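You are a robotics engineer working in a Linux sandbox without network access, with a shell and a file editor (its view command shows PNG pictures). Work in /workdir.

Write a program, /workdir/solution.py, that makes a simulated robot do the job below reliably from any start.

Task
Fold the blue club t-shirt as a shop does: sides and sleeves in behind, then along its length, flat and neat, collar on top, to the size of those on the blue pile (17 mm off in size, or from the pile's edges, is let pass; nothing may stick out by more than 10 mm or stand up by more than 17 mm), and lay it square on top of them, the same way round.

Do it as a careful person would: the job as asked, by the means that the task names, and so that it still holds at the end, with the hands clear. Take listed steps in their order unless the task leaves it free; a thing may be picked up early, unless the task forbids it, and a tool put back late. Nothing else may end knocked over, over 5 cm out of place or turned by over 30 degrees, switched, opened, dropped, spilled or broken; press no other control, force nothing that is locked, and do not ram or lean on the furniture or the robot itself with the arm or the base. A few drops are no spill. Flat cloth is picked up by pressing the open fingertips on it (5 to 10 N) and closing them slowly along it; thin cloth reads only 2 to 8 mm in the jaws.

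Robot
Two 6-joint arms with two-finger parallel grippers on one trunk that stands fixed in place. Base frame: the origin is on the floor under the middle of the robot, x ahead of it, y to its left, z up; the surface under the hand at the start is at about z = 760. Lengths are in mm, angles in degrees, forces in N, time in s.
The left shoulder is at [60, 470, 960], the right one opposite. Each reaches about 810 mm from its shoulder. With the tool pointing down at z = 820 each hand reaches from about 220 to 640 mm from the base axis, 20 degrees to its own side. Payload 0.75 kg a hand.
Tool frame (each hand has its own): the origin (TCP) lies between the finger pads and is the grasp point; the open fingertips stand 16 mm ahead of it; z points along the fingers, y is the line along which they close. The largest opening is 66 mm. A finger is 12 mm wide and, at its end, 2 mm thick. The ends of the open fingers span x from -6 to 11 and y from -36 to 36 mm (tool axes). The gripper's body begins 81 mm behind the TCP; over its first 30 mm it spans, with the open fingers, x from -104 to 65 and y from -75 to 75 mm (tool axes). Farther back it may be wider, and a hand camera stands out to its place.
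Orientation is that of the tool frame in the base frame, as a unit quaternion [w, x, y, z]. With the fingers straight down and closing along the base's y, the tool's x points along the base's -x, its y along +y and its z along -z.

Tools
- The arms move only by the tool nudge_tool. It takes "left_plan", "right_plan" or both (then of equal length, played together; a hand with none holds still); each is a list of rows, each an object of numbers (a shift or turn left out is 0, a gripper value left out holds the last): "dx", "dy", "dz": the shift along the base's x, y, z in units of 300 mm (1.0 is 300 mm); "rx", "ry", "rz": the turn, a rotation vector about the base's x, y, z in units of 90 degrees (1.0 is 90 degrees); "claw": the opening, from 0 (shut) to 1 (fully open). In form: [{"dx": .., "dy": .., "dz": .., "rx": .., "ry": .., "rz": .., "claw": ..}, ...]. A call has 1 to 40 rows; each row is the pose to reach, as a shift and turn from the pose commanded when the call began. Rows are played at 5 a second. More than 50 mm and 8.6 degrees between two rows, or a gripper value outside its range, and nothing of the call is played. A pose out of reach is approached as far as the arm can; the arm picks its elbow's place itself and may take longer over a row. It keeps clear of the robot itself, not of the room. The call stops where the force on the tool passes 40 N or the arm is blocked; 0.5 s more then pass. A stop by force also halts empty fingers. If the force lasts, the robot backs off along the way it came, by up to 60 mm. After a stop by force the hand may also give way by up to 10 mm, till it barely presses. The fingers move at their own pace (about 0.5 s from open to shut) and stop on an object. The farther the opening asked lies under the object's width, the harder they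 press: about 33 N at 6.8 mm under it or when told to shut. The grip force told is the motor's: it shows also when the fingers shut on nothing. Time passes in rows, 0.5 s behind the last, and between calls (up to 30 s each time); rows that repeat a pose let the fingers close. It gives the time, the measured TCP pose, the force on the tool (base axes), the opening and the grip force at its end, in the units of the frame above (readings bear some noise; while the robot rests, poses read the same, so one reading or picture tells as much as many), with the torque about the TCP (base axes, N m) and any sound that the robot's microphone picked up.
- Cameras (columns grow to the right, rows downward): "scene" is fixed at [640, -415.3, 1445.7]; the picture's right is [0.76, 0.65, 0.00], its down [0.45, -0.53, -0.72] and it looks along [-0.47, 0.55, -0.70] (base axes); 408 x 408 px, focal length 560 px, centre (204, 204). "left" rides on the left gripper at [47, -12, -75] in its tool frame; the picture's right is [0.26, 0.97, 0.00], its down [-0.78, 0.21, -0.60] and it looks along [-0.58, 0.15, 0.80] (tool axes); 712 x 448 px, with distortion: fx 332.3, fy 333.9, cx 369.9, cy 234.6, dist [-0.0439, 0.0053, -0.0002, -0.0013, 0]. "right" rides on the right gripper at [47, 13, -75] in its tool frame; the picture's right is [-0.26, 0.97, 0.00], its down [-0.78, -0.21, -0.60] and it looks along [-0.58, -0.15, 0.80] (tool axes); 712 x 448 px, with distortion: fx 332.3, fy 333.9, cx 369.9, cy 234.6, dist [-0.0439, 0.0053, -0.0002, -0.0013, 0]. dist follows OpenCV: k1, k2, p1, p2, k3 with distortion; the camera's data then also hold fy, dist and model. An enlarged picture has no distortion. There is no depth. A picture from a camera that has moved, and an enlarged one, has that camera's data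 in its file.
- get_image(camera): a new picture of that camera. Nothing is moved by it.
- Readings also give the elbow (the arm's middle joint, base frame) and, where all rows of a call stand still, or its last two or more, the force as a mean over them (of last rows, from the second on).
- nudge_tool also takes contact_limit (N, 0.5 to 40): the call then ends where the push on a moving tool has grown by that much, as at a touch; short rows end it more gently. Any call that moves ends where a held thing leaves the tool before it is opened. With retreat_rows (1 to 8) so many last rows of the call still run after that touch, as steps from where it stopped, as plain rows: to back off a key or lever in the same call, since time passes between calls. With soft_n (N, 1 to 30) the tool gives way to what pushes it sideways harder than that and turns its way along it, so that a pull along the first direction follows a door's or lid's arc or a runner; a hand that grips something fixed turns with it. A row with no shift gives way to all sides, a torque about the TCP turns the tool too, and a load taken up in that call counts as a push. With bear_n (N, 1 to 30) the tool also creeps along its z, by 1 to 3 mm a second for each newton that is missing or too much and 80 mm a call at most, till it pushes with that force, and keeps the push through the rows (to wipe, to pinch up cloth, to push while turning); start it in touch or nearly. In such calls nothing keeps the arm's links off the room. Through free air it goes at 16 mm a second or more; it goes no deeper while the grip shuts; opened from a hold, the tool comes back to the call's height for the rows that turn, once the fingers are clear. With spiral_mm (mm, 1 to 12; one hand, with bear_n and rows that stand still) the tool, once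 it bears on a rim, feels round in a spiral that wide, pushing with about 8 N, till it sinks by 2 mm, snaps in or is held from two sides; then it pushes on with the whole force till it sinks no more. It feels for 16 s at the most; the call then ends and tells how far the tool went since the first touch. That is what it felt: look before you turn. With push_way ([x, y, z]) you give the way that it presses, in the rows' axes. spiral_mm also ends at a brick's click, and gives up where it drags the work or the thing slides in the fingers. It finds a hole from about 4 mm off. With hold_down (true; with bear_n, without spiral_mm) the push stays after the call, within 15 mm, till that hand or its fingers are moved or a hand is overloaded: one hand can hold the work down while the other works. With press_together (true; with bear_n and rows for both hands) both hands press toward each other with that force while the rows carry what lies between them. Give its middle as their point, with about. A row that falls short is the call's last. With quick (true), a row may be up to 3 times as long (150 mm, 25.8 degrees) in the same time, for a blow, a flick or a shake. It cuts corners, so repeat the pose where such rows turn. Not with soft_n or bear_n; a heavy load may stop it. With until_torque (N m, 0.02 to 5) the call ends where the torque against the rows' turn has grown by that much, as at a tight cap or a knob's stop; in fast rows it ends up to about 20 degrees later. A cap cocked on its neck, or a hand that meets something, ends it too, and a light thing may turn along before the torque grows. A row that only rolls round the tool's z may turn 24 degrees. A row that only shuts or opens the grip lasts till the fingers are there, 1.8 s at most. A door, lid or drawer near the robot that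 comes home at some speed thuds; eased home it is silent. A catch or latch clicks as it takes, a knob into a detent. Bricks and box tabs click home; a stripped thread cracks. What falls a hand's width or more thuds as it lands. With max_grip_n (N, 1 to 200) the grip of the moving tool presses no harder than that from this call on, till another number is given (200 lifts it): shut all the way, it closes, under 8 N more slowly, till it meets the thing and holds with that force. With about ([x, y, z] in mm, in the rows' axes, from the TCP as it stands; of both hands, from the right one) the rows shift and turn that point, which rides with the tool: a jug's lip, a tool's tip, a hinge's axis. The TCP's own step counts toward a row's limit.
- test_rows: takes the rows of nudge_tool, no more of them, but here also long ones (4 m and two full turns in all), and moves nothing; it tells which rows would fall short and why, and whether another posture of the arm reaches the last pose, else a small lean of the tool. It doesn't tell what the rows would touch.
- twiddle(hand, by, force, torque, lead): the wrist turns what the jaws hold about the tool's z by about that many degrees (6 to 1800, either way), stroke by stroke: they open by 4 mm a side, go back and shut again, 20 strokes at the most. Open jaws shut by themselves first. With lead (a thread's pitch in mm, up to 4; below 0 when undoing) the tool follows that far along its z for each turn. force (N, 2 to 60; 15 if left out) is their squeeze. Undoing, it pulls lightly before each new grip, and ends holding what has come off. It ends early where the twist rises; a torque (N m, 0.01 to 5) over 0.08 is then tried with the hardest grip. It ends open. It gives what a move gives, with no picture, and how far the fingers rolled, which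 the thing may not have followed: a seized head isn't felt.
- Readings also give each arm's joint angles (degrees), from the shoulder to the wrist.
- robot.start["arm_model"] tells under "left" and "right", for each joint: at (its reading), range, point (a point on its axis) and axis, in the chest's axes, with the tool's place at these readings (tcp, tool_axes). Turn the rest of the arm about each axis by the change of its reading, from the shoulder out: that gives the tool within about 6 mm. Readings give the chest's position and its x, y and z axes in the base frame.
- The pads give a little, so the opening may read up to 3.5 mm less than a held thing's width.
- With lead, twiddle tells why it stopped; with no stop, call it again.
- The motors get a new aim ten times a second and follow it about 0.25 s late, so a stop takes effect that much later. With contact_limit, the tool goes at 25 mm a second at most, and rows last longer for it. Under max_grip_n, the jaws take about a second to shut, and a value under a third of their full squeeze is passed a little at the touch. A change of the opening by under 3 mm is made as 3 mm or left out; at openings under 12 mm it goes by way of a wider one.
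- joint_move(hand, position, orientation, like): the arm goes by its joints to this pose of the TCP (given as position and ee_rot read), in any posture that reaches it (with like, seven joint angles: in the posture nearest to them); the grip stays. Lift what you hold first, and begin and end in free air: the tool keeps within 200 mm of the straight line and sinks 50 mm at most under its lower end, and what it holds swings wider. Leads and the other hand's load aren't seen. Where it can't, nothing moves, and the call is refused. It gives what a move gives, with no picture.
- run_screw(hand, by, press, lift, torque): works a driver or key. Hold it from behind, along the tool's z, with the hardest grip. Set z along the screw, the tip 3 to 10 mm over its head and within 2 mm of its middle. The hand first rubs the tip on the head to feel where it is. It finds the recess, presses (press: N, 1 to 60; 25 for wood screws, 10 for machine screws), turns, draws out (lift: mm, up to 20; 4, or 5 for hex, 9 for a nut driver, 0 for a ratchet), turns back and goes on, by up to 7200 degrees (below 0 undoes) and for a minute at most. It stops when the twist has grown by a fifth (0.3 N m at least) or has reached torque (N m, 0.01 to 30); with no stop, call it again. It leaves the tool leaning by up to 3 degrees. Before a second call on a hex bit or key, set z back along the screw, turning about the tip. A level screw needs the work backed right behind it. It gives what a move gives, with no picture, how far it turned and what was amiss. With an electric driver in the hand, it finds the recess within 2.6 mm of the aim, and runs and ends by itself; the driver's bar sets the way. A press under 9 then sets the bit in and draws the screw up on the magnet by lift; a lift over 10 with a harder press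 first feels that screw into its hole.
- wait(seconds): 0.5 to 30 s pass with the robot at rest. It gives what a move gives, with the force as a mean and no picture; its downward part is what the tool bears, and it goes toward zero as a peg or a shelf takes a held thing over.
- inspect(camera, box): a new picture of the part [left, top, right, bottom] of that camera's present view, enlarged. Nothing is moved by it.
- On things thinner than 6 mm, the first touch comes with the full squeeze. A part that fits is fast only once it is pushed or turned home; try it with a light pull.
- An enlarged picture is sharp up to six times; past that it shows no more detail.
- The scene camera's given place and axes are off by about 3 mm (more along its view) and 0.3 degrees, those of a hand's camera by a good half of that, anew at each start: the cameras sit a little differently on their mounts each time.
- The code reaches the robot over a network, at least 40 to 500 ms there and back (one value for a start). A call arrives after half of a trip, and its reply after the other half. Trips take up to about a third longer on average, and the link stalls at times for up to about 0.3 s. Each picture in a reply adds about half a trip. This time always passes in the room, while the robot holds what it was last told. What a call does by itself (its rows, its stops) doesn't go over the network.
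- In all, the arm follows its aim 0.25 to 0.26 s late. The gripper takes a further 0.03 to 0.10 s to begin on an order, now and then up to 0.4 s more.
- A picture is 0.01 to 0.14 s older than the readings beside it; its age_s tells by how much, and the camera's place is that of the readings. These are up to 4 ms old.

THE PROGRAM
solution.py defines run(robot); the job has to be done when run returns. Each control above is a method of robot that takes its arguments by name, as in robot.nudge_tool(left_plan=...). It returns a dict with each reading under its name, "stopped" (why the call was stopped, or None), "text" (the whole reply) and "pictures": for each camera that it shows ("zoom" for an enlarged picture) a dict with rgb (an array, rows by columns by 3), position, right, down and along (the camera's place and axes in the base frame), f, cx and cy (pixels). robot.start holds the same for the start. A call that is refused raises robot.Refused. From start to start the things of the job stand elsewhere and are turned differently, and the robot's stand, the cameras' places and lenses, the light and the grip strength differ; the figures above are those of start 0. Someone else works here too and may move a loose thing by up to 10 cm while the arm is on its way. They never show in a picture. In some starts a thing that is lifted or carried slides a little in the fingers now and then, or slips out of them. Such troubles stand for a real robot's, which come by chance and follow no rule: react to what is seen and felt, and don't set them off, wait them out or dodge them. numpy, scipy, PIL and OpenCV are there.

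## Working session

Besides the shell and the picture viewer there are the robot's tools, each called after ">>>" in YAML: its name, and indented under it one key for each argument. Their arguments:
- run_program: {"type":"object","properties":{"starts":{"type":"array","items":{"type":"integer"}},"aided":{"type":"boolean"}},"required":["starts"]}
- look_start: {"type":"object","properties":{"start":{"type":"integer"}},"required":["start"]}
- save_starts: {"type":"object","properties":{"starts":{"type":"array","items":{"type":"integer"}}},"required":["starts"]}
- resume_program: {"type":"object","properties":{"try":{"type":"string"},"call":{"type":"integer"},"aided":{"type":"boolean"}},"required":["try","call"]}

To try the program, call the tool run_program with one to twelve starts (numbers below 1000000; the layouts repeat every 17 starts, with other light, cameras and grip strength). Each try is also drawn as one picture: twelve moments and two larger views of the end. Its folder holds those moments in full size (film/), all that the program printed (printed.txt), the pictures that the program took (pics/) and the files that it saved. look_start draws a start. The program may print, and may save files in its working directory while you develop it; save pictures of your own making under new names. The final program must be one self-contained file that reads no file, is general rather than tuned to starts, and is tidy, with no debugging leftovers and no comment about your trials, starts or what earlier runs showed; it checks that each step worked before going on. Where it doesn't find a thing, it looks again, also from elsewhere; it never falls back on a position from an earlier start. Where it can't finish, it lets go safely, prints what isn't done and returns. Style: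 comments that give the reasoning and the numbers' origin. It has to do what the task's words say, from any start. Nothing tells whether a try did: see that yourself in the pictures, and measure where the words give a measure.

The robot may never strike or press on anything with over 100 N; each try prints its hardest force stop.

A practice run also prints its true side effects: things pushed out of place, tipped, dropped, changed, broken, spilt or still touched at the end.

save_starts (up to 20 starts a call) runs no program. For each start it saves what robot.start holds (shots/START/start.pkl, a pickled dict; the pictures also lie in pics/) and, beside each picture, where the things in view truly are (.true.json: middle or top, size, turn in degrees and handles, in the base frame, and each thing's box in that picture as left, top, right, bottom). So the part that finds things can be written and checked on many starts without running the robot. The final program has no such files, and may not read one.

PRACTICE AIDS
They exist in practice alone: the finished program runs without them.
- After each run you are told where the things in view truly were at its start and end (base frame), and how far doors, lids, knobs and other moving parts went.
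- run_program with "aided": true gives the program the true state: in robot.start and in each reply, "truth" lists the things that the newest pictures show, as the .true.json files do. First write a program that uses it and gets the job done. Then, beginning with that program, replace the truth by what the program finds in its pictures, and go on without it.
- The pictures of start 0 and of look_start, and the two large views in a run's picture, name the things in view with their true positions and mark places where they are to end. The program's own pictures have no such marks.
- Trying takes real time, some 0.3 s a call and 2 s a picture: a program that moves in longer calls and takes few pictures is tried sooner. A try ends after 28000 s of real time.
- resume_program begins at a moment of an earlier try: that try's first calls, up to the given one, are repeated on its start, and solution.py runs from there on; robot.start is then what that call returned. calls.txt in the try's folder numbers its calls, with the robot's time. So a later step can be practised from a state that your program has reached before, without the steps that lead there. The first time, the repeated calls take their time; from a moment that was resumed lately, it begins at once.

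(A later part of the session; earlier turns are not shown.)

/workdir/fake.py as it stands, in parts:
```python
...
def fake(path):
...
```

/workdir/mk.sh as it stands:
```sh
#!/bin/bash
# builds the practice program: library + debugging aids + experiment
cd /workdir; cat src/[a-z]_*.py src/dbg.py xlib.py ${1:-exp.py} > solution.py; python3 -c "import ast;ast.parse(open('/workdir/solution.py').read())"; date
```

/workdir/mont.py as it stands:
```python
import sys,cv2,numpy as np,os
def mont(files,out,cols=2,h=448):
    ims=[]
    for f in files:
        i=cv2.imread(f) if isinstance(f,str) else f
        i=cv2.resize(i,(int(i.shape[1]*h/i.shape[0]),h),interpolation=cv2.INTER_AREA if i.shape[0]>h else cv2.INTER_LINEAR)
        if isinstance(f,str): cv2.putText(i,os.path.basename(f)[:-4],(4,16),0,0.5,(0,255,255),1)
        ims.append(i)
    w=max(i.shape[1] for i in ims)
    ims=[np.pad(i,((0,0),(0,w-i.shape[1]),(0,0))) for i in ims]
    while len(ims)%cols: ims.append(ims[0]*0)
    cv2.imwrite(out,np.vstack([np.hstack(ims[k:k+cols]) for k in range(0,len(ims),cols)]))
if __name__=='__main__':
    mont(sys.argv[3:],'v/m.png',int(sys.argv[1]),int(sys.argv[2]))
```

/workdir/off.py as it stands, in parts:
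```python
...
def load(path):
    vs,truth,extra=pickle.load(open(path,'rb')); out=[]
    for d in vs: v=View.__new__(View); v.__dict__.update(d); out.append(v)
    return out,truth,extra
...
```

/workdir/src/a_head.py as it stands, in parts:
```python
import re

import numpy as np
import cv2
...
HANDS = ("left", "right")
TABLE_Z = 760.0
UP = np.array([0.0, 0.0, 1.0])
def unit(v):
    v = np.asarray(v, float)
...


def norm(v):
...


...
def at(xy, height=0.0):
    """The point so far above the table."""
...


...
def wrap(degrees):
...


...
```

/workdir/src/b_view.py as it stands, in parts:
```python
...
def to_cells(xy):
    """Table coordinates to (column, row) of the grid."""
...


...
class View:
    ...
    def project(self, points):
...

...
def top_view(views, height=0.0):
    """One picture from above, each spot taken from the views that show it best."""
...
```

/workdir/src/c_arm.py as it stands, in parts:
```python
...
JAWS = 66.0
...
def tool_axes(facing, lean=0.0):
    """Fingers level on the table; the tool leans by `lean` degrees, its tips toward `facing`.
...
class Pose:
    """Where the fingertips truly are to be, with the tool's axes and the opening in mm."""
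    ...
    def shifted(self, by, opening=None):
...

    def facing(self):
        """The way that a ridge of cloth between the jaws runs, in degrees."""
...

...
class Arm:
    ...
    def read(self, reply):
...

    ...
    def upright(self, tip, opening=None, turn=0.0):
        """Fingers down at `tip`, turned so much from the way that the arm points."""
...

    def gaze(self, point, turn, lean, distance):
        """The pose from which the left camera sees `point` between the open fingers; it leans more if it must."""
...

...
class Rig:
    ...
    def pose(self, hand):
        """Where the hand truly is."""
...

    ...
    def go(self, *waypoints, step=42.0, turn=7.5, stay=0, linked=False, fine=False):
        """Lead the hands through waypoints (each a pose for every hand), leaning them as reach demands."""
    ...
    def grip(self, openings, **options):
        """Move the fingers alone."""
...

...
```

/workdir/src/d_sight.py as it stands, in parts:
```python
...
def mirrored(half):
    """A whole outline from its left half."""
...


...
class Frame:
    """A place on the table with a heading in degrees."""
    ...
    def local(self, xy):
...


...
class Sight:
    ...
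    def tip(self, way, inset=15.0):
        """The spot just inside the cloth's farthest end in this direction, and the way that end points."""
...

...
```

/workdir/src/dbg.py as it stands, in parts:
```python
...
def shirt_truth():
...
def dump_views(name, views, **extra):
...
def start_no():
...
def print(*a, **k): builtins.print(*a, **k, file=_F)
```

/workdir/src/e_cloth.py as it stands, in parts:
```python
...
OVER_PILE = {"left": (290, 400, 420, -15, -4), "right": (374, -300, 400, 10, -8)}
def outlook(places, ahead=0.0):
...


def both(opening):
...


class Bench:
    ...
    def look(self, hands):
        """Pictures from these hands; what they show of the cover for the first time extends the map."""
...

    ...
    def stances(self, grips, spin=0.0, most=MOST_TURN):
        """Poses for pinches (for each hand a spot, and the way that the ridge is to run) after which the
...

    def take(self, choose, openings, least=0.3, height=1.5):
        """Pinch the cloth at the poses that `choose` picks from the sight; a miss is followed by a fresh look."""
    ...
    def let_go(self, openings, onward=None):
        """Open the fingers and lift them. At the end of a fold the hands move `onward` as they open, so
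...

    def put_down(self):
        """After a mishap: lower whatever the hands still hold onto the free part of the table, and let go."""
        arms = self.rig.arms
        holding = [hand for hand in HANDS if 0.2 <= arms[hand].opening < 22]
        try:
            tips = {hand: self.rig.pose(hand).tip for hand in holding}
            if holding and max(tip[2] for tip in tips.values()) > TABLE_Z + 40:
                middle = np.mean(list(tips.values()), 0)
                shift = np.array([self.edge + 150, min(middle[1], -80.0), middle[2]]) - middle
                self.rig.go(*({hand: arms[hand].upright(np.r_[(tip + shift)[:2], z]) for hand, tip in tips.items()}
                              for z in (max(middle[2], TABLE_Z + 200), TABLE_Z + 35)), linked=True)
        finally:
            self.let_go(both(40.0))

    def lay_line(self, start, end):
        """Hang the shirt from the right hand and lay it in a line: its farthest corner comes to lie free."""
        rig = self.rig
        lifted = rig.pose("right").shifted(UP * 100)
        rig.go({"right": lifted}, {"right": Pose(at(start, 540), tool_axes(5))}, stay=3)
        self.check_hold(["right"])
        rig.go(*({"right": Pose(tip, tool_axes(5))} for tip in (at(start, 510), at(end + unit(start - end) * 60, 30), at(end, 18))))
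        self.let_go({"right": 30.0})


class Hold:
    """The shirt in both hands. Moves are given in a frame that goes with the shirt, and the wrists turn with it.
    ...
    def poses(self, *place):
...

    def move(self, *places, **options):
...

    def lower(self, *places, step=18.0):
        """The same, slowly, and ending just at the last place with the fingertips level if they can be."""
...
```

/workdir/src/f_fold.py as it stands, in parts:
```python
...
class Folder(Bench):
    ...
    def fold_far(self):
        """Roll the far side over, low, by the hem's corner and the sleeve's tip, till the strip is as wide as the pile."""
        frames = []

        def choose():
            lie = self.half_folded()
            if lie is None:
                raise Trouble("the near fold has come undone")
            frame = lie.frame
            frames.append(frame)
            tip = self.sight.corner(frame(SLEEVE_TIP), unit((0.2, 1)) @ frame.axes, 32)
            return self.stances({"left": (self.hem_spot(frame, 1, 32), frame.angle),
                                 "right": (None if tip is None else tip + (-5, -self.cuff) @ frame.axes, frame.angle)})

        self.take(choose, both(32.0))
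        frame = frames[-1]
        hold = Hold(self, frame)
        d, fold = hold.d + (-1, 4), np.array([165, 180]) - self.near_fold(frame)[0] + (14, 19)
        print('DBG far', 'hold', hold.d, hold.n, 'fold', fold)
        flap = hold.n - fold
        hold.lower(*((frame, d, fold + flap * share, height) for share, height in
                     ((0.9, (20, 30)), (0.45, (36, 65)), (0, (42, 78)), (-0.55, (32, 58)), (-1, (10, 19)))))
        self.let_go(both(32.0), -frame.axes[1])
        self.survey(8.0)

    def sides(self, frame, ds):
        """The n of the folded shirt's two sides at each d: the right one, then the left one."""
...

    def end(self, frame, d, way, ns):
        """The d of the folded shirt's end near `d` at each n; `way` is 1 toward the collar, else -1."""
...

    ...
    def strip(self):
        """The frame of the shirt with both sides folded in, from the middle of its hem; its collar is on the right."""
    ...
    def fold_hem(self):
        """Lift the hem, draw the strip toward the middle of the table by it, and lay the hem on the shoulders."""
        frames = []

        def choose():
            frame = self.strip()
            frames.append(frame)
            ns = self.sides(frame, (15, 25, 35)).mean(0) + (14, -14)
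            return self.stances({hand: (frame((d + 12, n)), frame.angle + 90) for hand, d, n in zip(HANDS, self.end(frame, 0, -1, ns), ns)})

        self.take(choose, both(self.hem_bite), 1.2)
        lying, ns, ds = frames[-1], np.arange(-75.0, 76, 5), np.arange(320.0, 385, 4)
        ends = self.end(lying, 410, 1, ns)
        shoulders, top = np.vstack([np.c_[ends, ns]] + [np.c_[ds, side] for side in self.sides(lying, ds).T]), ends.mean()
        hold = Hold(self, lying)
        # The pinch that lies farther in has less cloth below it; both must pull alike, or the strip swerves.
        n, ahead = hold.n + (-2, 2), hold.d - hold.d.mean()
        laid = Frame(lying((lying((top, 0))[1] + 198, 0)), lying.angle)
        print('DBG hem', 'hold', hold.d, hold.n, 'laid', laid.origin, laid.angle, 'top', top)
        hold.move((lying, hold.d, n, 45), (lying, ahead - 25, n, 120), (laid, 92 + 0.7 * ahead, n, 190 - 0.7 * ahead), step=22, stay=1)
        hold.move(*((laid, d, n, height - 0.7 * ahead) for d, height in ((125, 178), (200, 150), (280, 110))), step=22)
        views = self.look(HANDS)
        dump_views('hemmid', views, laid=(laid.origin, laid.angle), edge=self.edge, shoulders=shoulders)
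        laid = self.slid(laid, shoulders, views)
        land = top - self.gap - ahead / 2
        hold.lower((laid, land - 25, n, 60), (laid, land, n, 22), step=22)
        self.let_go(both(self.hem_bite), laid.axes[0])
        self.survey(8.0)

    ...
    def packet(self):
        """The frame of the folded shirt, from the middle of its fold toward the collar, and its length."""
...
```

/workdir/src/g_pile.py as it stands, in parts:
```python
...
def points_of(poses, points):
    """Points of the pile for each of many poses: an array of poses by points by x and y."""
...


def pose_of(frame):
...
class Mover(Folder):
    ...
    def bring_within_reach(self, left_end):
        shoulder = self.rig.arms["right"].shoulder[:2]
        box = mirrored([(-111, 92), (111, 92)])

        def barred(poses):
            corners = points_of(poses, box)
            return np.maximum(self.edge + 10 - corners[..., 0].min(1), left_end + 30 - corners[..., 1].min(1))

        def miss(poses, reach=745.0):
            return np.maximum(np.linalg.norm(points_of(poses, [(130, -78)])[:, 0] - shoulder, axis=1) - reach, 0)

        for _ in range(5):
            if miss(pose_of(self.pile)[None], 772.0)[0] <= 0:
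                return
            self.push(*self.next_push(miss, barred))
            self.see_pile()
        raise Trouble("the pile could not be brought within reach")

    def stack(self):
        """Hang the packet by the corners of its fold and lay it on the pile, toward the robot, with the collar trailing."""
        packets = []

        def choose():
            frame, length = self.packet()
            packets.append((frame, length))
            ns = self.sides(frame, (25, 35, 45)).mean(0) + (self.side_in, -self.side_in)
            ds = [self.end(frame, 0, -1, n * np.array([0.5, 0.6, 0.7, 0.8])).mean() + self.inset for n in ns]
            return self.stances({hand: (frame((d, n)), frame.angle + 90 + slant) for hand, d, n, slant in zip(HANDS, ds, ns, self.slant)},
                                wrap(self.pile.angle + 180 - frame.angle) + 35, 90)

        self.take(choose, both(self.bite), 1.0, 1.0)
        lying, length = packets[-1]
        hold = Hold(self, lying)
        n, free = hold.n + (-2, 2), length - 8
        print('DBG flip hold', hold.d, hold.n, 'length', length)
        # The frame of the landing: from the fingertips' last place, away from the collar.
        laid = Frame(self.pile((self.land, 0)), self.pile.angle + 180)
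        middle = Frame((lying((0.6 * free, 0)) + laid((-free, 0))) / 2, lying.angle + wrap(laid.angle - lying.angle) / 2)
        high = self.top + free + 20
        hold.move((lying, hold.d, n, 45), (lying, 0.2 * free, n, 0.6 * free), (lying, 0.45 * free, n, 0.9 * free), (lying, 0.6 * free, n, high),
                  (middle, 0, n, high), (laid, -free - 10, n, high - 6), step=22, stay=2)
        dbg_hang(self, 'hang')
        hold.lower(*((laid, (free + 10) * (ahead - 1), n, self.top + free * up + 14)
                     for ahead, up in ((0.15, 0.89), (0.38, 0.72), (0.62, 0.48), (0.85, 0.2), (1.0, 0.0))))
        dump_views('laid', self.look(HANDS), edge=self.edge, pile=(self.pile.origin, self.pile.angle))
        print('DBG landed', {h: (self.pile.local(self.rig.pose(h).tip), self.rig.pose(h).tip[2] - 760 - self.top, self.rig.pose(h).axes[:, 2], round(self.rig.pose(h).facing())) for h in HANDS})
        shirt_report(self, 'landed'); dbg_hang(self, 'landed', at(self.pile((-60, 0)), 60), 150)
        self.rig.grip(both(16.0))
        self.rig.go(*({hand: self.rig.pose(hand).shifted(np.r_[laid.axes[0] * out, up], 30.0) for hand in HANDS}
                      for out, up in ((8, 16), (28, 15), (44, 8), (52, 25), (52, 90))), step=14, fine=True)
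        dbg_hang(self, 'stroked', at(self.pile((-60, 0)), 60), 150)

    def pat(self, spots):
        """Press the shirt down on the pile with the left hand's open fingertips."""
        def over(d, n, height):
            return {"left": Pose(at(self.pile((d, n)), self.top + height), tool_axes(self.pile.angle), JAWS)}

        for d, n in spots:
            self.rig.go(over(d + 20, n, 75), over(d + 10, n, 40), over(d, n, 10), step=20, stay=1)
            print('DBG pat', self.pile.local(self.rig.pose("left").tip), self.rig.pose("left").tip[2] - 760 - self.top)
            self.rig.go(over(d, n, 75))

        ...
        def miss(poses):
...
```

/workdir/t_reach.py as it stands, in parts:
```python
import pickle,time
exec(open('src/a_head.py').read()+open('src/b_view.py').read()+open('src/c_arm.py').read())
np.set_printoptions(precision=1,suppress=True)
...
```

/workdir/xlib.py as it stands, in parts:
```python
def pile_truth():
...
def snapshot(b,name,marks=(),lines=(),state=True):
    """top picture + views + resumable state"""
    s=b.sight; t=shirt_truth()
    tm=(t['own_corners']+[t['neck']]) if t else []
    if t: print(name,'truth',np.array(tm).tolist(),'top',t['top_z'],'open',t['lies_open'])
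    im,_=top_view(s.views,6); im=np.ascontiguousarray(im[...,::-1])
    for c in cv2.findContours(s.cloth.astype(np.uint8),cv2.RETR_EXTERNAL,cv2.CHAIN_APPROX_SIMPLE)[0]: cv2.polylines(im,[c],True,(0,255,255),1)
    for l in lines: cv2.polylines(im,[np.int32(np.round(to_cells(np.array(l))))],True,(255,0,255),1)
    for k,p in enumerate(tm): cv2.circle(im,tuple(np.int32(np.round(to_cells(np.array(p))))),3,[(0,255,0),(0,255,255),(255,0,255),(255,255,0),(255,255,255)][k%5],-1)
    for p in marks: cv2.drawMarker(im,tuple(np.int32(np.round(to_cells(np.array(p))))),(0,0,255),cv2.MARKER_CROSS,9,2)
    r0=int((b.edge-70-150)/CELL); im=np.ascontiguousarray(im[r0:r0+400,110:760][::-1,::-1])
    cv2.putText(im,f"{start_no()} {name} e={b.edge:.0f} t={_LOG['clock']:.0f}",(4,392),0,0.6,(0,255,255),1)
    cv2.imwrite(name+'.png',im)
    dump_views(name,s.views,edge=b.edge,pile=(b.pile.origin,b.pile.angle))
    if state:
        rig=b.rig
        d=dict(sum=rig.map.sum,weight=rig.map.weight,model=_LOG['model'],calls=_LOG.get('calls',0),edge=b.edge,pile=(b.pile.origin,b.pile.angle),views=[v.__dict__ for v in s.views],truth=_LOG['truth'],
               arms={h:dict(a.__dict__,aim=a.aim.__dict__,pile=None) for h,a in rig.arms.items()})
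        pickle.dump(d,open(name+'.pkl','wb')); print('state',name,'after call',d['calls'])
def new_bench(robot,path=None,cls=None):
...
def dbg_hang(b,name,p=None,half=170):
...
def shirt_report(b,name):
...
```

View /workdir/v/m.png

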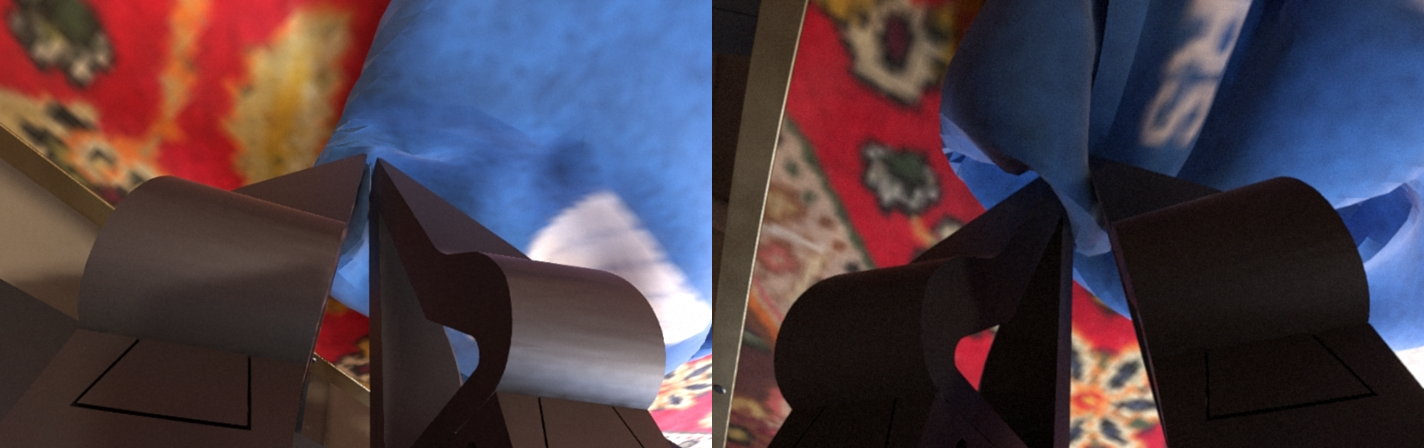

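```bash
cd /workdir && mkdir -p old/040 && cp src/*.py exp.py xlib.py old/040/ && python3 - <<'E'
import re
p='src/g_pile.py'; s=open(p).read()
a=s.index("        def miss(poses, reach=745.0):"); b=s.index("        for _ in range(5):")
s=s[:a]+'''        def miss(poses, slack=0.0):
            far = np.linalg.norm(points_of(poses, [(130, -78)])[:, 0] - shoulder, axis=1) - 745
            near = 255 - points_of(poses, mirrored([(-140, 78)]))[..., 0].min(1)
            askew = 2 * (np.abs(wrap(poses[:, 2] - 3)) - 6)
            return np.maximum(np.array([far, near, askew]) - slack, 0).sum(0)

'''+s[b:]
s=s.replace("if miss(pose_of(self.pile)[None], 772.0)[0] <= 0:","if miss(pose_of(self.pile)[None], 25.0)[0] <= 0:")
a=s.index("    def stack(self):"); b=s.index("    def pat(self, spots):")
s=s[:a]+'''    def stack(self):
        """Hang the packet by the corners of its fold and lay it on the pile, toward the robot, with the collar trailing."""
        packets = []

        def choose():
            frame, length = self.packet()
            packets.append((frame, length))
            ns = self.sides(frame, (25, 35, 45)).mean(0) + (self.side_in, -self.side_in)
            ds = [np.median(self.end(frame, 0, -1, n * np.linspace(0.55, 1, 7))) + self.inset for n in ns]
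            print('DBG spots', ns, np.array(ds))
            return self.stances({hand: (frame((d, n)), frame.angle + 90) for hand, d, n in zip(HANDS, ds, ns)},
                                wrap(self.pile.angle + 180 - frame.angle) + 35, 90)

        self.take(choose, both(self.bite), self.least, 1.0)
        lying, length = packets[-1]
        hold = Hold(self, lying)
        # The pinch that lies farther in has less cloth below it: that hand stays lower, and nearer the collar.
        n, ahead, free = hold.n + (-2, 2), self.even * (hold.d - hold.d.mean()), length - 8
        print('DBG flip hold', hold.d, hold.n, 'length', length)
        # The frame of the landing: from the fingertips' last place, away from the collar.
        laid = Frame(self.pile((self.land, 0)), self.pile.angle + 180)
        middle = Frame((lying((0.6 * free, 0)) + laid((-free, 0))) / 2, lying.angle + wrap(laid.angle - lying.angle) / 2)
        high = self.top + free + 20 - ahead
        hold.move((lying, hold.d, n, 45), (lying, 0.2 * free + 0.7 * ahead, n, 0.6 * free - 0.7 * ahead), (lying, 0.45 * free, n, 0.9 * free - ahead),
                  (lying, 0.6 * free, n, high), (middle, 0, n, high), (laid, -free - 10, n, high - 6), step=22, stay=2)
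        dbg_hang(self, 'hang')
        way = [(laid, (free + 10) * (on - 1) - ahead * on, n, self.top + (free - ahead) * up + 14)
               for on, up in ((0.15, 0.89), (0.38, 0.72), (0.62, 0.48), (0.85, 0.2), (1.0, 0.0))]
        hold.move(*way[:3], step=18)
        dump_views('mid', self.look(HANDS), edge=self.edge, pile=(self.pile.origin, self.pile.angle)); shirt_report(self, 'mid')
        hold.lower(*way[3:])
        print('DBG landed', {h: (self.pile.local(self.rig.pose(h).tip), self.rig.pose(h).tip[2] - 760 - self.top, self.rig.pose(h).axes[:, 2], round(self.rig.pose(h).facing())) for h in HANDS})
        dbg_hang(self, 'landed', at(self.pile((-60, 0)), 60), 150); shirt_report(self, 'landed')
        self.rig.grip(both(16.0))
        self.rig.go(*({hand: self.rig.pose(hand).shifted(np.r_[laid.axes[0] * out, up], 30.0) for hand in HANDS}
                      for out, up in ((8, 16), (28, 15), (44, 8), (52, 25), (52, 90))), step=14, fine=True)

'''+s[b:]
open(p,'w').write(s)

p='src/f_fold.py'; s=open(p).read()
s=s.replace("np.array([165, 180]) - self.near_fold","np.array(self.totals) - self.near_fold")
s=s.replace('''        laid = Frame(lying((lying((top, 0))[1] + 198, 0)), lying.angle)
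''','''        # The packet is to lie as far to the right as the left hand can bring the hem.
        reach = lying([(top - self.gap - by, n[0]) for by in range(300)]) - self.rig.arms["left"].shoulder[:2]
        drawn = np.argmax((np.linalg.norm(reach, axis=1) < 718) & (reach[:, 1] > -675))
        laid = Frame(lying((-drawn, 0)), lying.angle)
''')
open(p,'w').write(s)

p='src/e_cloth.py'; s=open(p).read()
a=s.index("    def put_down(self):"); b=s.index("    def lay_line(self")
s=s[:a]+'''    def put_down(self):
        """After a mishap: let go. If the shirt hangs, one hand first lowers it onto the free part of the table."""
        rig = self.rig
        hanging = [hand for hand in HANDS if 0.2 <= rig.arms[hand].opening < 22 and rig.pose(hand).tip[2] > TABLE_Z + 100]
        carrier = hanging[-1] if hanging else None
        with suppress(Trouble):
            self.let_go({hand: 40.0 for hand in HANDS if hand != carrier})
            if carrier:
                rig.go({**outlook(OVER_PILE), carrier: rig.pose(carrier)})
                spot = (self.edge + 150, -100.0 if carrier == "left" else -220.0)
                rig.go(*({carrier: rig.arms[carrier].upright(at(spot, height))} for height in (380, 35)))
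        if carrier:
            with suppress(Trouble):
                self.let_go({carrier: 40.0})

'''+s[b:]
open(p,'w').write(s)
p='src/a_head.py'; s=open(p).read()
s=s.replace("import re\n","import re\nfrom contextlib import suppress\n"); open(p,'w').write(s)
E
cat >> xlib.py <<'E'
def round_shot(b,name):
    """views all round the pile, for the final check"""
    rig=b.rig; L,R=rig.arms['left'],rig.arms['right']; c=at(b.pile.origin,b.top+20); V=[]
    park=outlook(OVER_PILE)
    rig.go({'right':park['right']})
    for turn,lean,dist in ((40,-15,420),(-40,-15,420)):
        rig.go({'left':L.gaze(c,turn,lean,dist)}); V+=b.look(['left'])
    for lean,h in ((15,230),(42,75)):
        rig.go({'left':Pose(at(b.pile((0,270)),h),tool_axes(b.pile.angle-90+15,lean),JAWS),'right':Pose(at(b.pile((0,-270)),h),tool_axes(b.pile.angle+90-15,lean),JAWS)}); V+=b.look(HANDS)
    rig.go({h:rig.pose(h).shifted(UP*120) for h in HANDS}); rig.go({'right':park['right']})
    dump_views(name,V,edge=b.edge,pile=(b.pile.origin,b.pile.angle))
    t=shirt_truth(); F=Frame(*pile_truth()[0][:2]) if b.top else b.pile
    print(name,'pile',pile_truth(),'seen',pose_of(b.pile)); print(name,'corners',F.local(np.array(t['corners'])).round().tolist(),'own',F.local(np.array(t['own_corners'])).round().tolist(),'neck',F.local(np.array(t['neck'])),'top',t['top_z']-760-b.top)
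    im,_=top_view(V[:2],b.top+20); im=np.ascontiguousarray(im[...,::-1])
    M=np.float32([to_cells(F((150,150))),to_cells(F((150,-150))),to_cells(F((-150,150)))])
    im=cv2.warpAffine(im,cv2.getAffineTransform(M,np.float32([(0,0),(450,0),(0,450)])),(450,450),flags=cv2.INTER_CUBIC)
    cv2.rectangle(im,(int(1.5*(150-94.5)),int(1.5*(150-114.5))),(int(1.5*(150+94.5)),int(1.5*(150+114.5))),(0,255,255),1)
    cv2.putText(im,f"{start_no()} {name} top={t['top_z']-760-b.top:.0f}",(4,442),0,0.6,(0,255,255),2)
    S=[]
    for v in V[4:]:
        r=v.axes[:,0].copy(); a=unit(c-v.place); r=unit(np.cross(a,UP)); dn=np.cross(a,r); X,Y=np.meshgrid(np.linspace(-150,150,450),np.linspace(-75,75,225))
        S.append(cv2.remap(v.rgb,np.float32(v.project(c+X[...,None]*r+Y[...,None]*dn)),None,cv2.INTER_CUBIC)[...,::-1])
    cv2.imwrite(name+'.png',np.hstack([im,np.vstack(S)]))
E
cat > exp.py <<'E'
RESUME={5:'/workdir/runs/032_start5/strip.pkl'}
def setup(b):
    b.hem_bite=34; b.bite=46; b.inset=17; b.side_in=18; b.sweep=None; b.squeeze=None; b.gap=18; b.land=-80; b.top=0; b.even=1; b.least=1.0; b.totals=(160,172)
def run(robot):
    k=start_no()
    b=new_bench(robot,RESUME[k],Mover); setup(b)
    try:
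        b.fold_hem(); snapshot(b,'packet')
        F=Frame((420,120),0); b.pile=F
        b.stack(); round_shot(b,'stacked')
    except Trouble as e:
        print('TROUBLE',e)
E
cat > t21.py <<'E'
exec(open('fake.py').read()); exec(open('exp.py').read())
class Done(Exception): pass
for path,pile in (('runs/040_start5/packet.pkl',((420,120),0)),):
    b=fake(path); shirt_report=lambda *a:None; setup(b)
    b.pile=Frame(*pile); b.look=lambda h:[b.sight.views[0]]*len(h)
    try: b.stack(); round_shot(b,'v/x')
    except Trouble as e: print(e)
b=fake('runs/032_start5/strip.pkl'); setup(b); b.slid=lambda f,*a:f; b.fold_hem()
E
python3 t21.py 2>&1 | cut -c1-230
```

```text
DBG packet [ 369.2 -104.3] -92 width [190.  191.5 193.  196.  193.  186. ] fold [ -93.5  -95.  -112.5  -98.5 -105.5] collar [106.5 115.5 113.5 109.  108.5 102.   96.   97.   99.5 101.  104.  109.  103. ]
DBG spots [-78.5  78.2] [21.5 12.5]
   #96 t=4.1000000000000005 real=0 n=17  l:[289.9, -22.1, 850.8] w=66.0 F=0 r:[451.5, -19.1, 851.2] w=66.0 F=0 spare {'left': 4.1, 'right': 0.7} gap 15 l f-2 l21 r f-1 l5
   #97 t=5.200000000000001 real=0 n=2  l:[290.4, -22.0, 802.9] w=46.0 F=0 r:[451.8, -18.7, 803.1] w=46.0 F=0 spare {'left': 6.4, 'right': 0.3} gap 15 l f-2 l19 r f-2 l4
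   #98 t=6.300000000000001 real=0 n=2  l:[290.5, -22.2, 796.9] w=46.0 F=0 r:[451.9, -18.8, 797.2] w=46.0 F=0 spare {'left': 6.5, 'right': 0.2} gap 15 l f-2 l19 r f-2 l3
   #99 t=7.4 real=0 n=2  l:[290.5, -22.3, 777.1] w=46.0 F=0 r:[451.8, -18.6, 777.3] w=46.0 F=0 spare {'left': 6.9, 'right': -0.4} gap 15 l f-2 l19 r f-1 l3
   #100 t=8.3 real=0 n=1  l:[290.5, -22.3, 777.1] w=3 F=0 r:[451.8, -18.6, 777.3] w=3 F=0 spare {'left': 7.1, 'right': -0.4} gap 15 l f-2 l19 r f-1 l3
DBG pinch {'left': (array([-0.1,  0.2,  1.2]), 3, -2, 20), 'right': (array([-0.3, -0.2,  1.2]), 3, -2, 4)}
DBG flip hold [21.3 12.7] [-78.6  77.9] length 216.3846153846154
   #101 t=16.0 real=0 n=35  l:[556.7, 199.0, 994.1] w=3 F=0 r:[551.0, 30.0, 996.9] w=3 F=0 spare {'left': 0.6, 'right': 0.2} gap 14 l f-89 l7 r f-99 l43
   #102 t=19.1 real=0 n=12  l:[425.7, 199.8, 888.1] w=3 F=0 r:[418.7, 34.9, 891.3] w=3 F=0 spare {'left': 1.2, 'right': 0.1} gap 15 l f-90 l6 r f-83 l12
   #103 t=21.6 real=0 n=9  l:[344.3, 200.4, 790.2] w=3 F=0 r:[337.1, 34.5, 789.1] w=3 F=0 spare {'left': 17.0, 'right': 0.1} gap 14 l f-90 l7 r f-76 l11
DBG lowered {'left': (array([0., 0., 0.]), 3, -90, 8), 'right': (array([ 0.,  0., -0.]), 3, -76, 12)}
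DBG landed {'left': (array([-75.7,  80.6]), np.float64(14.007778147734712), array([-0. , -0.1, -1. ]), -90), 'right': (array([-84.3, -79.9]), np.float64(13.969417615303541), array([-0. ,  0.2, -1. ]), -76)}
   #104 t=22.5 real=0 n=1  l:[344.3, 200.4, 790.2] w=16.0 F=0 r:[337.1, 34.5, 789.1] w=16.0 F=0 spare {'left': 17.0, 'right': 9.2} gap 19 l f-90 l8 r f-76 l11
   #105 t=25.8 real=0 n=13  l:[292.3, 200.4, 880.2] w=30.0 F=0 r:[285.1, 34.5, 879.1] w=30.0 F=0 spare {'left': 14.4, 'right': 9.5} gap 19 l f-90 l8 r f-76 l11
   #106 t=28.900000000000002 real=0 n=12  r:[377.9, -299.6, 1175.7] w=66.0 F=0 spare {'right': 0.2} gap 999 r f10 l5
   #107 t=32.0 real=0 n=12  l:[343.0, 102.7, 1104.2] w=66.0 F=0 spare {'left': 1.8} gap 999 l f-4 l2
   #108 t=34.9 real=0 n=11  l:[391.3, 175.9, 1107.7] w=66.0 F=0 spare {'left': 1.8} gap 999 l f-84 l5
   #109 t=37.6 real=0 n=10  l:[419.6, 391.7, 1006.1] w=66.0 F=0 r:[419.6, -151.7, 1006.1] w=66.0 F=0 spare {'left': 7.4, 'right': 5.8} gap 289 l f-75 l14 r f75 l14
   #110 t=39.1 real=0 n=4  l:[417.7, 398.5, 848.6] w=66.0 F=0 r:[417.7, -158.5, 848.6] w=66.0 F=0 spare {'left': 32.0, 'right': 10.3} gap 398 l f-75 l42 r f75 l42
   #111 t=40.4 real=0 n=3  l:[417.7, 398.5, 968.6] w=66.0 F=0 r:[417.7, -158.5, 968.6] w=66.0 F=0 spare {'left': 36.2, 'right': 13.1} gap 492 l f-75 l42 r f74 l42
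   #112 t=43.3 real=0 n=11  r:[377.9, -299.6, 1175.7] w=66.0 F=0 spare {'right': 0.2} gap 999 r f10 l5
v/x pile [(array([492., 453.]), 4.0, 0, 791.0), (array([504., 459.]), 1.0, 0, 770.0)] seen [420. 120.   0.]
v/x corners [[-142.0, -133.0], [-137.0, -312.0], [35.0, -311.0], [42.0, -123.0]] own [[-65.0, -329.0], [0.0, -318.0], [-71.0, -222.0], [-68.0, -265.0]] neck [ -49. -322.] top 49.0
DBG strip [379.1   1.7] 273 widths [163.  178.  182.5 182.5 190.  193.  183. ] hem [-4.  -0.5 -2.   1.   2.5] collar [404.  412.5 414.5 415.  414.5 416.5 420.5 425.  434.  423.5 414.5]
   #78 t=3.9000000000000004 real=0 n=16  l:[304.8, -11.9, 849.4] w=66.0 F=0 r:[449.4, -8.5, 851.2] w=66.0 F=0 spare {'left': 3.1, 'right': 0.7} gap 14 l f-177 l17 r f2 l8
   #79 t=5.0 real=0 n=2  l:[305.4, -11.9, 802.2] w=34.0 F=0 r:[449.6, -8.3, 803.7] w=34.0 F=0 spare {'left': 13.9, 'right': 0.9} gap 15 l f-177 l15 r f2 l8
   #80 t=6.1 real=0 n=2  l:[305.3, -12.0, 796.3] w=34.0 F=0 r:[449.5, -8.4, 797.7] w=34.0 F=0 spare {'left': 13.8, 'right': 0.9} gap 15 l f-177 l15 r f2 l7
   #81 t=7.199999999999999 real=0 n=2  l:[305.5, -12.2, 776.4] w=34.0 F=0 r:[449.7, -8.2, 777.9] w=34.0 F=0 spare {'left': 12.9, 'right': 0.3} gap 16 l f-177 l15 r f2 l7
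   #82 t=8.1 real=0 n=1  l:[305.5, -12.2, 776.4] w=3 F=0 r:[449.7, -8.2, 777.9] w=3 F=0 spare {'left': 12.9, 'right': 0.3} gap 17 l f-177 l15 r f2 l7
DBG pinch {'left': (array([-0. ,  0.2,  1.6]), 3, -177, 16), 'right': (array([-0.1, -0.2,  1.7]), 3, 3, 8)}
DBG hem hold [ 9.8 13.7] [-67.5  69.6] laid [369.1 204.5] 272.82087844004343 top 418.0967741935484
   #83 t=11.399999999999999 real=0 n=13  l:[294.4, 110.1, 964.3] w=3 F=0 r:[442.1, 106.4, 962.2] w=3 F=0 spare {'left': 11.3, 'right': 0.2} gap 14 l f-177 l27 r f9 l37
   #84 t=14.299999999999999 real=0 n=11  l:[310.1, -77.0, 887.1] w=3 F=0 r:[456.8, -71.6, 884.7] w=3 F=0 spare {'left': 0.3, 'right': 0.1} gap 14 l f-177 l6 r f2 l0
   #85 t=16.599999999999998 real=0 n=8  l:[313.6, -191.0, 794.5] w=3 F=0 r:[462.7, -190.6, 798.0] w=3 F=0 spare {'left': 0.2, 'right': 6.1} gap 19 l f178 l35 r f2 l0
DBG lowered {'left': (array([0., 0., 0.]), 3, -177, 0), 'right': (array([ 0. , -0.1,  0. ]), 3, 3, 0)}
   #86 t=17.499999999999996 real=0 n=1  l:[313.6, -191.0, 794.5] w=34.0 F=0 r:[462.7, -190.6, 798.0] w=34.0 F=0 spare {'left': 0.3, 'right': 20.1} gap 34 l f178 l36 r f2 l0
   #87 t=18.799999999999997 real=0 n=3  l:[313.4, -190.6, 884.2] w=34.0 F=0 r:[462.7, -190.6, 888.0] w=34.0 F=0 spare {'left': 0.3, 'right': 17.1} gap 34 l f178 l37 r f2 l0
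   #88 t=22.9 real=0 n=17  l:[328.6, 193.2, 1196.1] w=66.0 F=0 r:[351.2, -439.4, 1210.1] w=66.0 F=0 spare {'left': 0.9, 'right': 2.9} gap 35 l f-59 l1 r f104 l11
```

```bash
cd /workdir && ./mk.sh
```

```text
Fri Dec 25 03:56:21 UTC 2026
```

>>> resume_program:
  try: "032_start5"
  call: 77
  aided: true

```text
start 5: the program ran to its end; ended at 283 s after 50 calls; force stops 0; side effects: none; picture: runs/041_start5/film.png
truly, at the start (base frame, mm): blue club t-shirt middle [409.0, 146.0, 782.0], its own corners (two of the hem, then the upper outer ends) [[457.0, 174.0, 763.0], [406.0, 140.0, 762.0], [371.0, 204.0, 761.0], [464.0, 36.0, 762.0]], the middle of its top edge [367.0, 107.0, 762.0], 22% lying open; folded club t-shirt middle [492.0, 453.0, 791.0], turned -86.0 degrees; folded club t-shirt middle [504.0, 459.0, 770.0], turned -89.0 degrees
truly, at the end (base frame, mm): blue club t-shirt middle [411.0, 126.0, 775.0], its own corners (two of the hem, then the upper outer ends) [[514.0, 190.0, 768.0], [474.0, 65.0, 768.0], [437.0, 130.0, 767.0], [493.0, 147.0, 772.0]], the middle of its top edge [524.0, 121.0, 762.0], 30% lying open; folded club t-shirt middle [492.0, 453.0, 791.0], turned -86.0 degrees
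```

```bash
cd /workdir; R=runs/041_start5; grep -v '^   #' $R/log.txt; python3 crop.py packet 041 0 270 -280 40 1.6 1 5; cp v/m.png v/a.png; python3 - <<'E'
exec(open('/workdir/off.py').read())
R='/workdir/runs/041_start5/'
V,T,e=load(R+'mid.views')
a=np.hstack([v.rgb[...,::-1] for v in V]); 
mont([R+'stacked.png','v/a.png'],'v/b.png',2,450); b=cv2.imread('v/b.png')[:,:1424]; b=np.pad(b,((0,0),(0,1424-b.shape[1]),(0,0)))
cv2.imwrite('/workdir/v/m.png',np.vstack([a,b]))
E
```

```text
DBG strip [379.1   1.7] 273 widths [163.  178.  182.5 182.5 190.  193.  183. ] hem [-4.  -0.5 -2.   1.   2.5] collar [404.  412.5 414.5 415.  414.5 416.5 420.5 425.  434.  423.5 414.5]
DBG pinch {'left': (array([ 0.1, -4.2,  5.2]), 3.8, -177, 16), 'right': (array([ 1.1, -3.4,  4. ]), 3.5, 3, 8)}
DBG hem hold [14.2 17. ] [-67.6  70.6] laid [369.1 203.5] 272.82087844004343 top 418.0967741935484
DBG slid [  1.5 -12. ] 3.1335576
DBG lowered {'left': (array([ 0.7,  3.1, -5.3]), 3.5, -177, 0), 'right': (array([-4.9, -4. , -3.5]), 3.5, 3, 0)}
packet truth [[371.0, -228.0, 769.0], [439.0, -219.0, 770.0], [350.0, -108.0, 777.0], [357.0, -160.0, 769.0], [379.0, -217.0, 762.0]] top 808.0 open 0.27
state packet after call 95
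DBG packet [ 374.8 -123.4] -90 width [193.5 191.5 191.5 195.  190.  181. ] fold [-110.  -113.  -106.  -101.5 -108. ] collar [110.  110.  110.  109.5 108.  106.5  94.   94.5  96.   99.  100.5 106.5  98. ]
DBG spots [-78.7  77.3] [14.5 17. ]
DBG pinch {'left': (array([ 0.3, -5. ,  7.9]), 13.5, 0, 20), 'right': (array([4.1, 4.2, 7.9]), 10.0, 0, 4)}
DBG flip hold [19.5 12.8] [-78.3  81.4] length 217.6153846153846
hang own [[551, 182, 777], [565, 62, 803], [537, 129, 857], [570, 150, 816], [599, 111, 783]] top 1001.0 w [6.5, 6.2]
mid corners [[-11.0, -93.0], [151.0, -61.0], [126.0, 102.0], [-14.0, 90.0]] own [[102.0, 64.0], [72.0, -57.0], [19.0, 10.0], [82.0, 31.0]] neck [142.  -5.] top 135.0
DBG lowered {'left': (array([-3. ,  1.7, -1.2]), 7.0, -90, 8), 'right': (array([-3. ,  3.5,  1.3]), 6.2, -77, 8)}
DBG landed {'left': (array([-79.6,  82. ]), np.float64(12.837825297008294), array([-0. , -0.2, -1. ]), -90), 'right': (array([-86.3, -79.9]), np.float64(15.267039970471274), array([ 0. ,  0.1, -1. ]), -76)}
landed own [[513, 189, 769], [474, 65, 770], [437, 130, 767], [493, 147, 774], [523, 121, 762]] top 798.0 w [7.0, 6.2]
landed corners [[-83.0, 94.0], [-88.0, -87.0], [92.0, -86.0], [94.0, 109.0]] own [[93.0, 69.0], [54.0, -55.0], [17.0, 10.0], [73.0, 27.0]] neck [103.   1.] top 38.0
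stacked pile [(array([492., 453.]), 4.0, 0, 791.0), (array([504., 459.]), 1.0, 0, 770.0)] seen [420. 120.   0.]
stacked corners [[-99.0, 93.0], [-111.0, -82.0], [93.0, -86.0], [95.0, 109.0]] own [[94.0, 70.0], [54.0, -55.0], [17.0, 10.0], [73.0, 27.0]] neck [104.   1.] top 39.0
```

View /workdir/v/m.png

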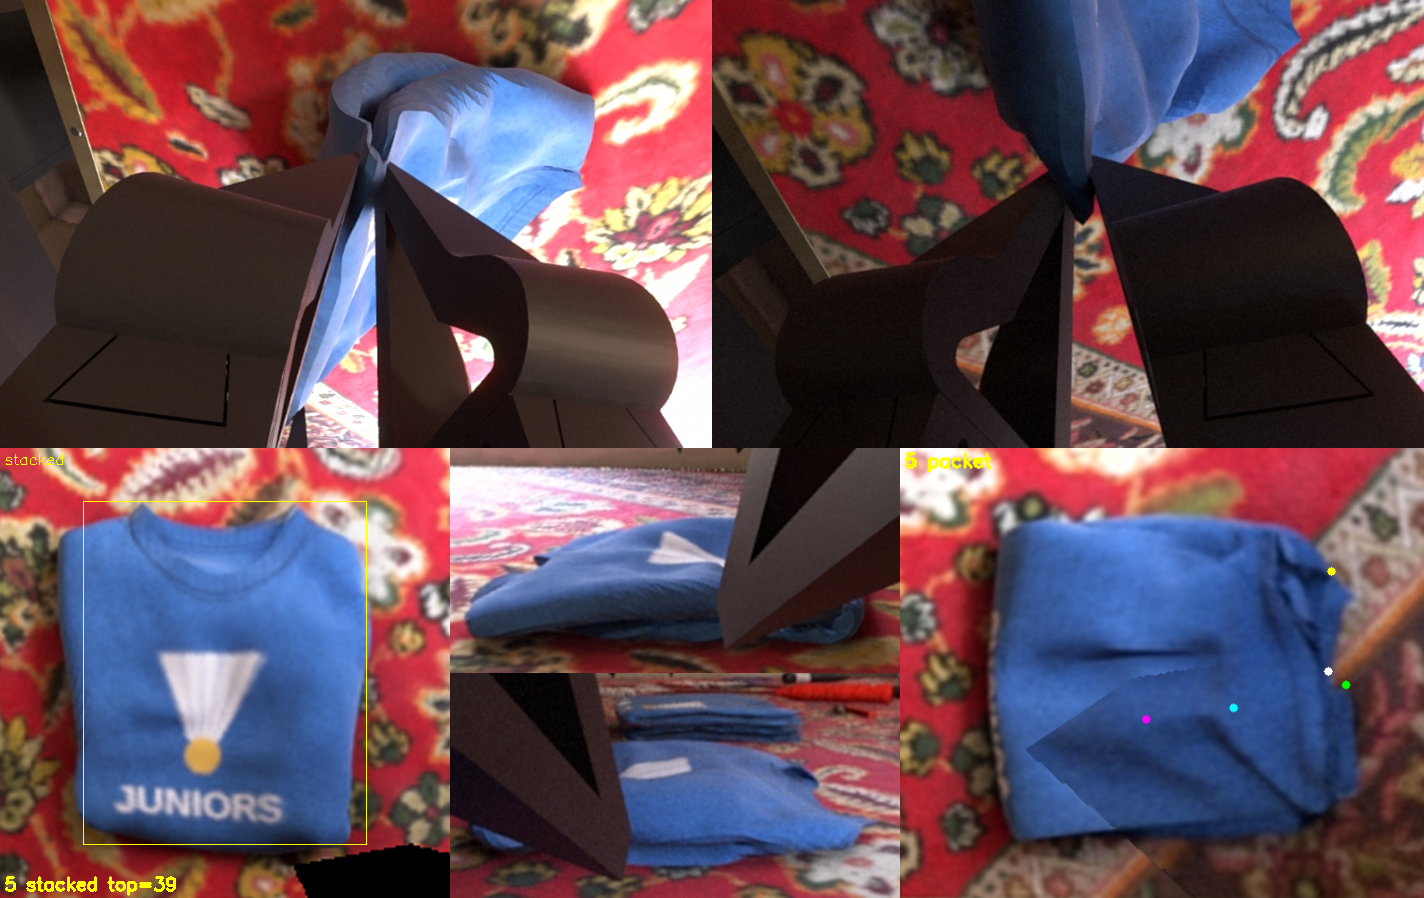

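```bash
cd /workdir; cat st.sh; for r in 031 032; do for d in runs/${r}_start*; do echo "== $d"; grep -E 'DBG (half|far|strip)' $d/log.txt | uniq | cut -c1-130; done; done
```

```text
#!/bin/bash
cd /workdir; date; for d in $(ls -d runs/$1_start* | sort -V); do echo "${d#runs/}: $(grep -h '^variant\|^[a-z0-9_]* truth\|TROUBLE\|^[a-z]* corners' $d/log.txt | sed 's/ truth.*//; s/ corners.*//' | cut -c1-90 | tr '\n' ' ')"; done
== runs/031_start0
DBG half 3.8 False [405.5  25.8] 271 [98.8 85.9] 25
DBG half 3.6 False [379.6  23. ] 274 [81.7 78.1] 4
== runs/031_start1
DBG half 3.5 False [392.7  -6.4] 271 [92.1 91.4] 3
DBG half 3.8 False [396.2  -5.6] 271 [89.  91.6] 3
DBG far hold [ 14.9 287.1] [150.3 231.4] fold [ 90.  107.4]
DBG strip [392.   -1.1] 272 widths [166.5 173.5 176.5 183.  179.5 189.  187. ] hem [-13.  -12.   -6.   -8.  -11.5] collar [415.5 4
== runs/031_start12
DBG half 4.4 False [368.7  -5.2] 276 [63.9 79.6] 7
DBG half 3.1 False [409.3   3.5] 268 [90.3 78. ] 6
DBG far hold [ 16.5 311.6] [148.9 232.9] fold [ 88.7 121. ]
DBG strip [405.1   5.7] 272 widths [163.  166.  173.5 178.  181.  178.  174. ] hem [-7. -3. -1.  0.  1.] collar [404.5 418.5 417.5
== runs/031_start13
DBG half 5.4 False [441.7  11. ] 271 [88.8 84.2] 5
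== runs/031_start15
== runs/031_start16
DBG half 2.9 False [409.4  12.2] 269 [91.7 83.5] 5
DBG far hold [ 17.3 298.5] [146.2 243.2] fold [ 87.3 115.5]
DBG strip [387.8  15.8] 275 widths [138.  141.  147.  157.5 171.  177.  185. ] hem [-6.5 -4.  -2.   0.   4. ] collar [404.5 416.  
DBG strip [387.1  15.8] 275 widths [138.  141.  147.  157.5 171.  177.5 185. ] hem [-5.  -5.5 -3.  -1.5  6. ] collar [404.5 416.  
DBG strip [386.3  15. ] 275 widths [142.5 141.  145.5 157.5 169.5 177.  184.5] hem [-6.5 -5.  -3.5 -1.   6.5] collar [404.  415.5 
== runs/031_start2
== runs/031_start3
== runs/031_start5
DBG half 3.4 False [367.8  -1.6] 273 [85.6 80.1] 7
DBG far hold [ 17.9 310.1] [135.7 247.4] fold [ 93.4 118.9]
DBG strip [358.4   1.5] 277 widths [133.5 153.5 164.5 171.  183.5 183.  178.5] hem [-3.  -5.5 -1.5  1.5  8.5] collar [392.  402.  
DBG strip [364.9   1.4] 276 widths [139.5 164.5 171.5 175.5 186.5 185.  180.5] hem [-4.  -3.5 -2.   2.5 13. ] collar [391.5 401.5 
== runs/031_start7
== runs/031_start8
DBG half 3.3 False [390.9   7. ] 270 [94.5 88.3] 3
DBG far hold [  8.8 299.9] [147.5 234.8] fold [ 84.5 110.7]
DBG strip [390.5  12.1] 270 widths [167.5 173.5 176.5 178.  178.  179.5 179. ] hem [-6.5 -0.5  1.  -3.5 -3.5] collar [403.  414.5 
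== runs/031_start9
DBG half 5.2 False [389.2   7.8] 270 [77.2 75.5] 7
== runs/032_start0
DBG half 3.6 False [405.6   2.2] 271 [97.5 86.4] 13
DBG half 4.3 False [414.3   3.6] 269 [98.8 89. ] 3
== runs/032_start1
DBG half 4.1 False [419.8 -14.6] 267 [115.5  92.1] 3
DBG half 3.8 False [381.4  -5.4] 273 [85.6 91.4] 2
DBG far hold [ 15.1 299.1] [149.1 241.1] fold [ 93.4 107.6]
DBG strip [372.6  -1.6] 278 widths [145.5 163.5 183.  205.5 239.  246.  239. ] hem [-14.   -8.   -3.5  -1.   -7. ] collar [415.5 4
== runs/032_start12
DBG half 3.3 False [388.9  -3.8] 271 [77.  76.6] 7
DBG half 3.4 False [393.7  -2.5] 270 [79.2 77.8] 9
DBG far hold [ 14.9 307.6] [128.4 246.8] fold [ 99.8 121.2]
DBG strip [405.1   1.4] 271 widths [160.  170.  176.5 178.  180.5 179.5 172. ] hem [-3.5 -1.5 -0.5  0.  -2. ] collar [408.5 422.  
== runs/032_start13
DBG half 6.0 False [431.7   7.6] 271 [72.6 67.7] 7
== runs/032_start15
DBG half 4.2 False [459.2 -10.1] 267 [89.5 81. ] 5
DBG half 4.2 False [418.    8.2] 276 [70.7 83.5] 6
DBG far hold [  5.9 320.1] [127.9 227.6] fold [108.3 115.5]
DBG strip [437.3  14.4] 274 widths [160.  169.5 173.5 174.  169.  168.  160. ] hem [ 3.  0. -4. -7. -8.] collar [400.  412.  419.5
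== runs/032_start16
DBG half 3.5 False [396.1   2.2] 271 [90.  87.1] 6
DBG far hold [ 10.9 303.4] [141.3 239.9] fold [ 89.  111.9]
DBG strip [389.5   5.2] 274 widths [159.  166.5 175.  177.  180.  181.  181. ] hem [-1.  -1.5  3.5 -1.  -2. ] collar [394.  407.5 
== runs/032_start2
DBG half 2.8 False [374.2   1.6] 272 [85.3 87. ] 3
DBG far hold [ 22.  295.7] [149.3 238.6] fold [ 93.7 112. ]
DBG strip [376.6   5.5] 273 widths [165.  180.  181.  185.5 186.  194.5 186. ] hem [-5.5 -1.  -1.  -1.  -7. ] collar [406.  419.  
== runs/032_start3
DBG half 3.0 False [373.6   4.2] 275 [81.7 87.8] 4
DBG far hold [  6.  310.3] [140.3 233.5] fold [ 97.3 111.2]
DBG strip [376.9   9.8] 275 widths [149.  168.5 173.  175.5 177.5 178.  177. ] hem [ 0.  -4.  -5.5 -1.5 -6. ] collar [393.5 405.5 
DBG strip [377.    9.8] 275 widths [150.5 168.5 172.5 176.  177.5 177.5 175.5] hem [ 0.5 -4.  -5.5 -1.5 -1.5] collar [393.5 405.5 
== runs/032_start5
DBG half 3.6 False [383.2  -2.8] 270 [92.4 84.3] 8
DBG far hold [ 30.9 293.2] [136.3 247.2] fold [ 86.6 114.7]
DBG strip [379.2   1.3] 273 widths [162.  178.  182.5 183.  189.5 190.  181. ] hem [-5.  -0.5 -2.   1.   0.5] collar [403.5 412.  
== runs/032_start7
DBG half 3.8 False [365.9  -6.5] 274 [68.1 90.4] 3
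DBG far hold [ 18.5 309. ] [142.5 234.9] fold [110.9 108.6]
DBG strip [384.4  -2. ] 272 widths [151.  169.  176.5 179.5 185.5 195.  196.5] hem [-18.  -15.5  -8.5  -6.   -6.5] collar [412.  4
== runs/032_start8
DBG half 3.9 False [391.4  -0.4] 269 [97.5 85.4] 3
DBG far hold [  4.5 302.1] [144.9 235.4] fold [ 81.5 113.6]
DBG strip [374.8   6.6] 273 widths [151.5 155.5 156.  163.  176.5 186.  179.5] hem [-6.  -6.  -3.5 -1.5 -1. ] collar [411.  424.5 
== runs/032_start9
DBG half 4.4 False [385.5   1.2] 274 [82.2 87.1] 8
DBG half 2.9 False [404.6  -1.4] 270 [91.5 90. ] 5
DBG far hold [ 18.5 294.4] [148.  236.7] fold [ 87.5 109. ]
DBG strip [395.4   3.2] 272 widths [157.  166.  175.  175.  172.  172.  173.5] hem [-4.  -3.  -0.5 -4.5  0. ] collar [395.  411.  
```

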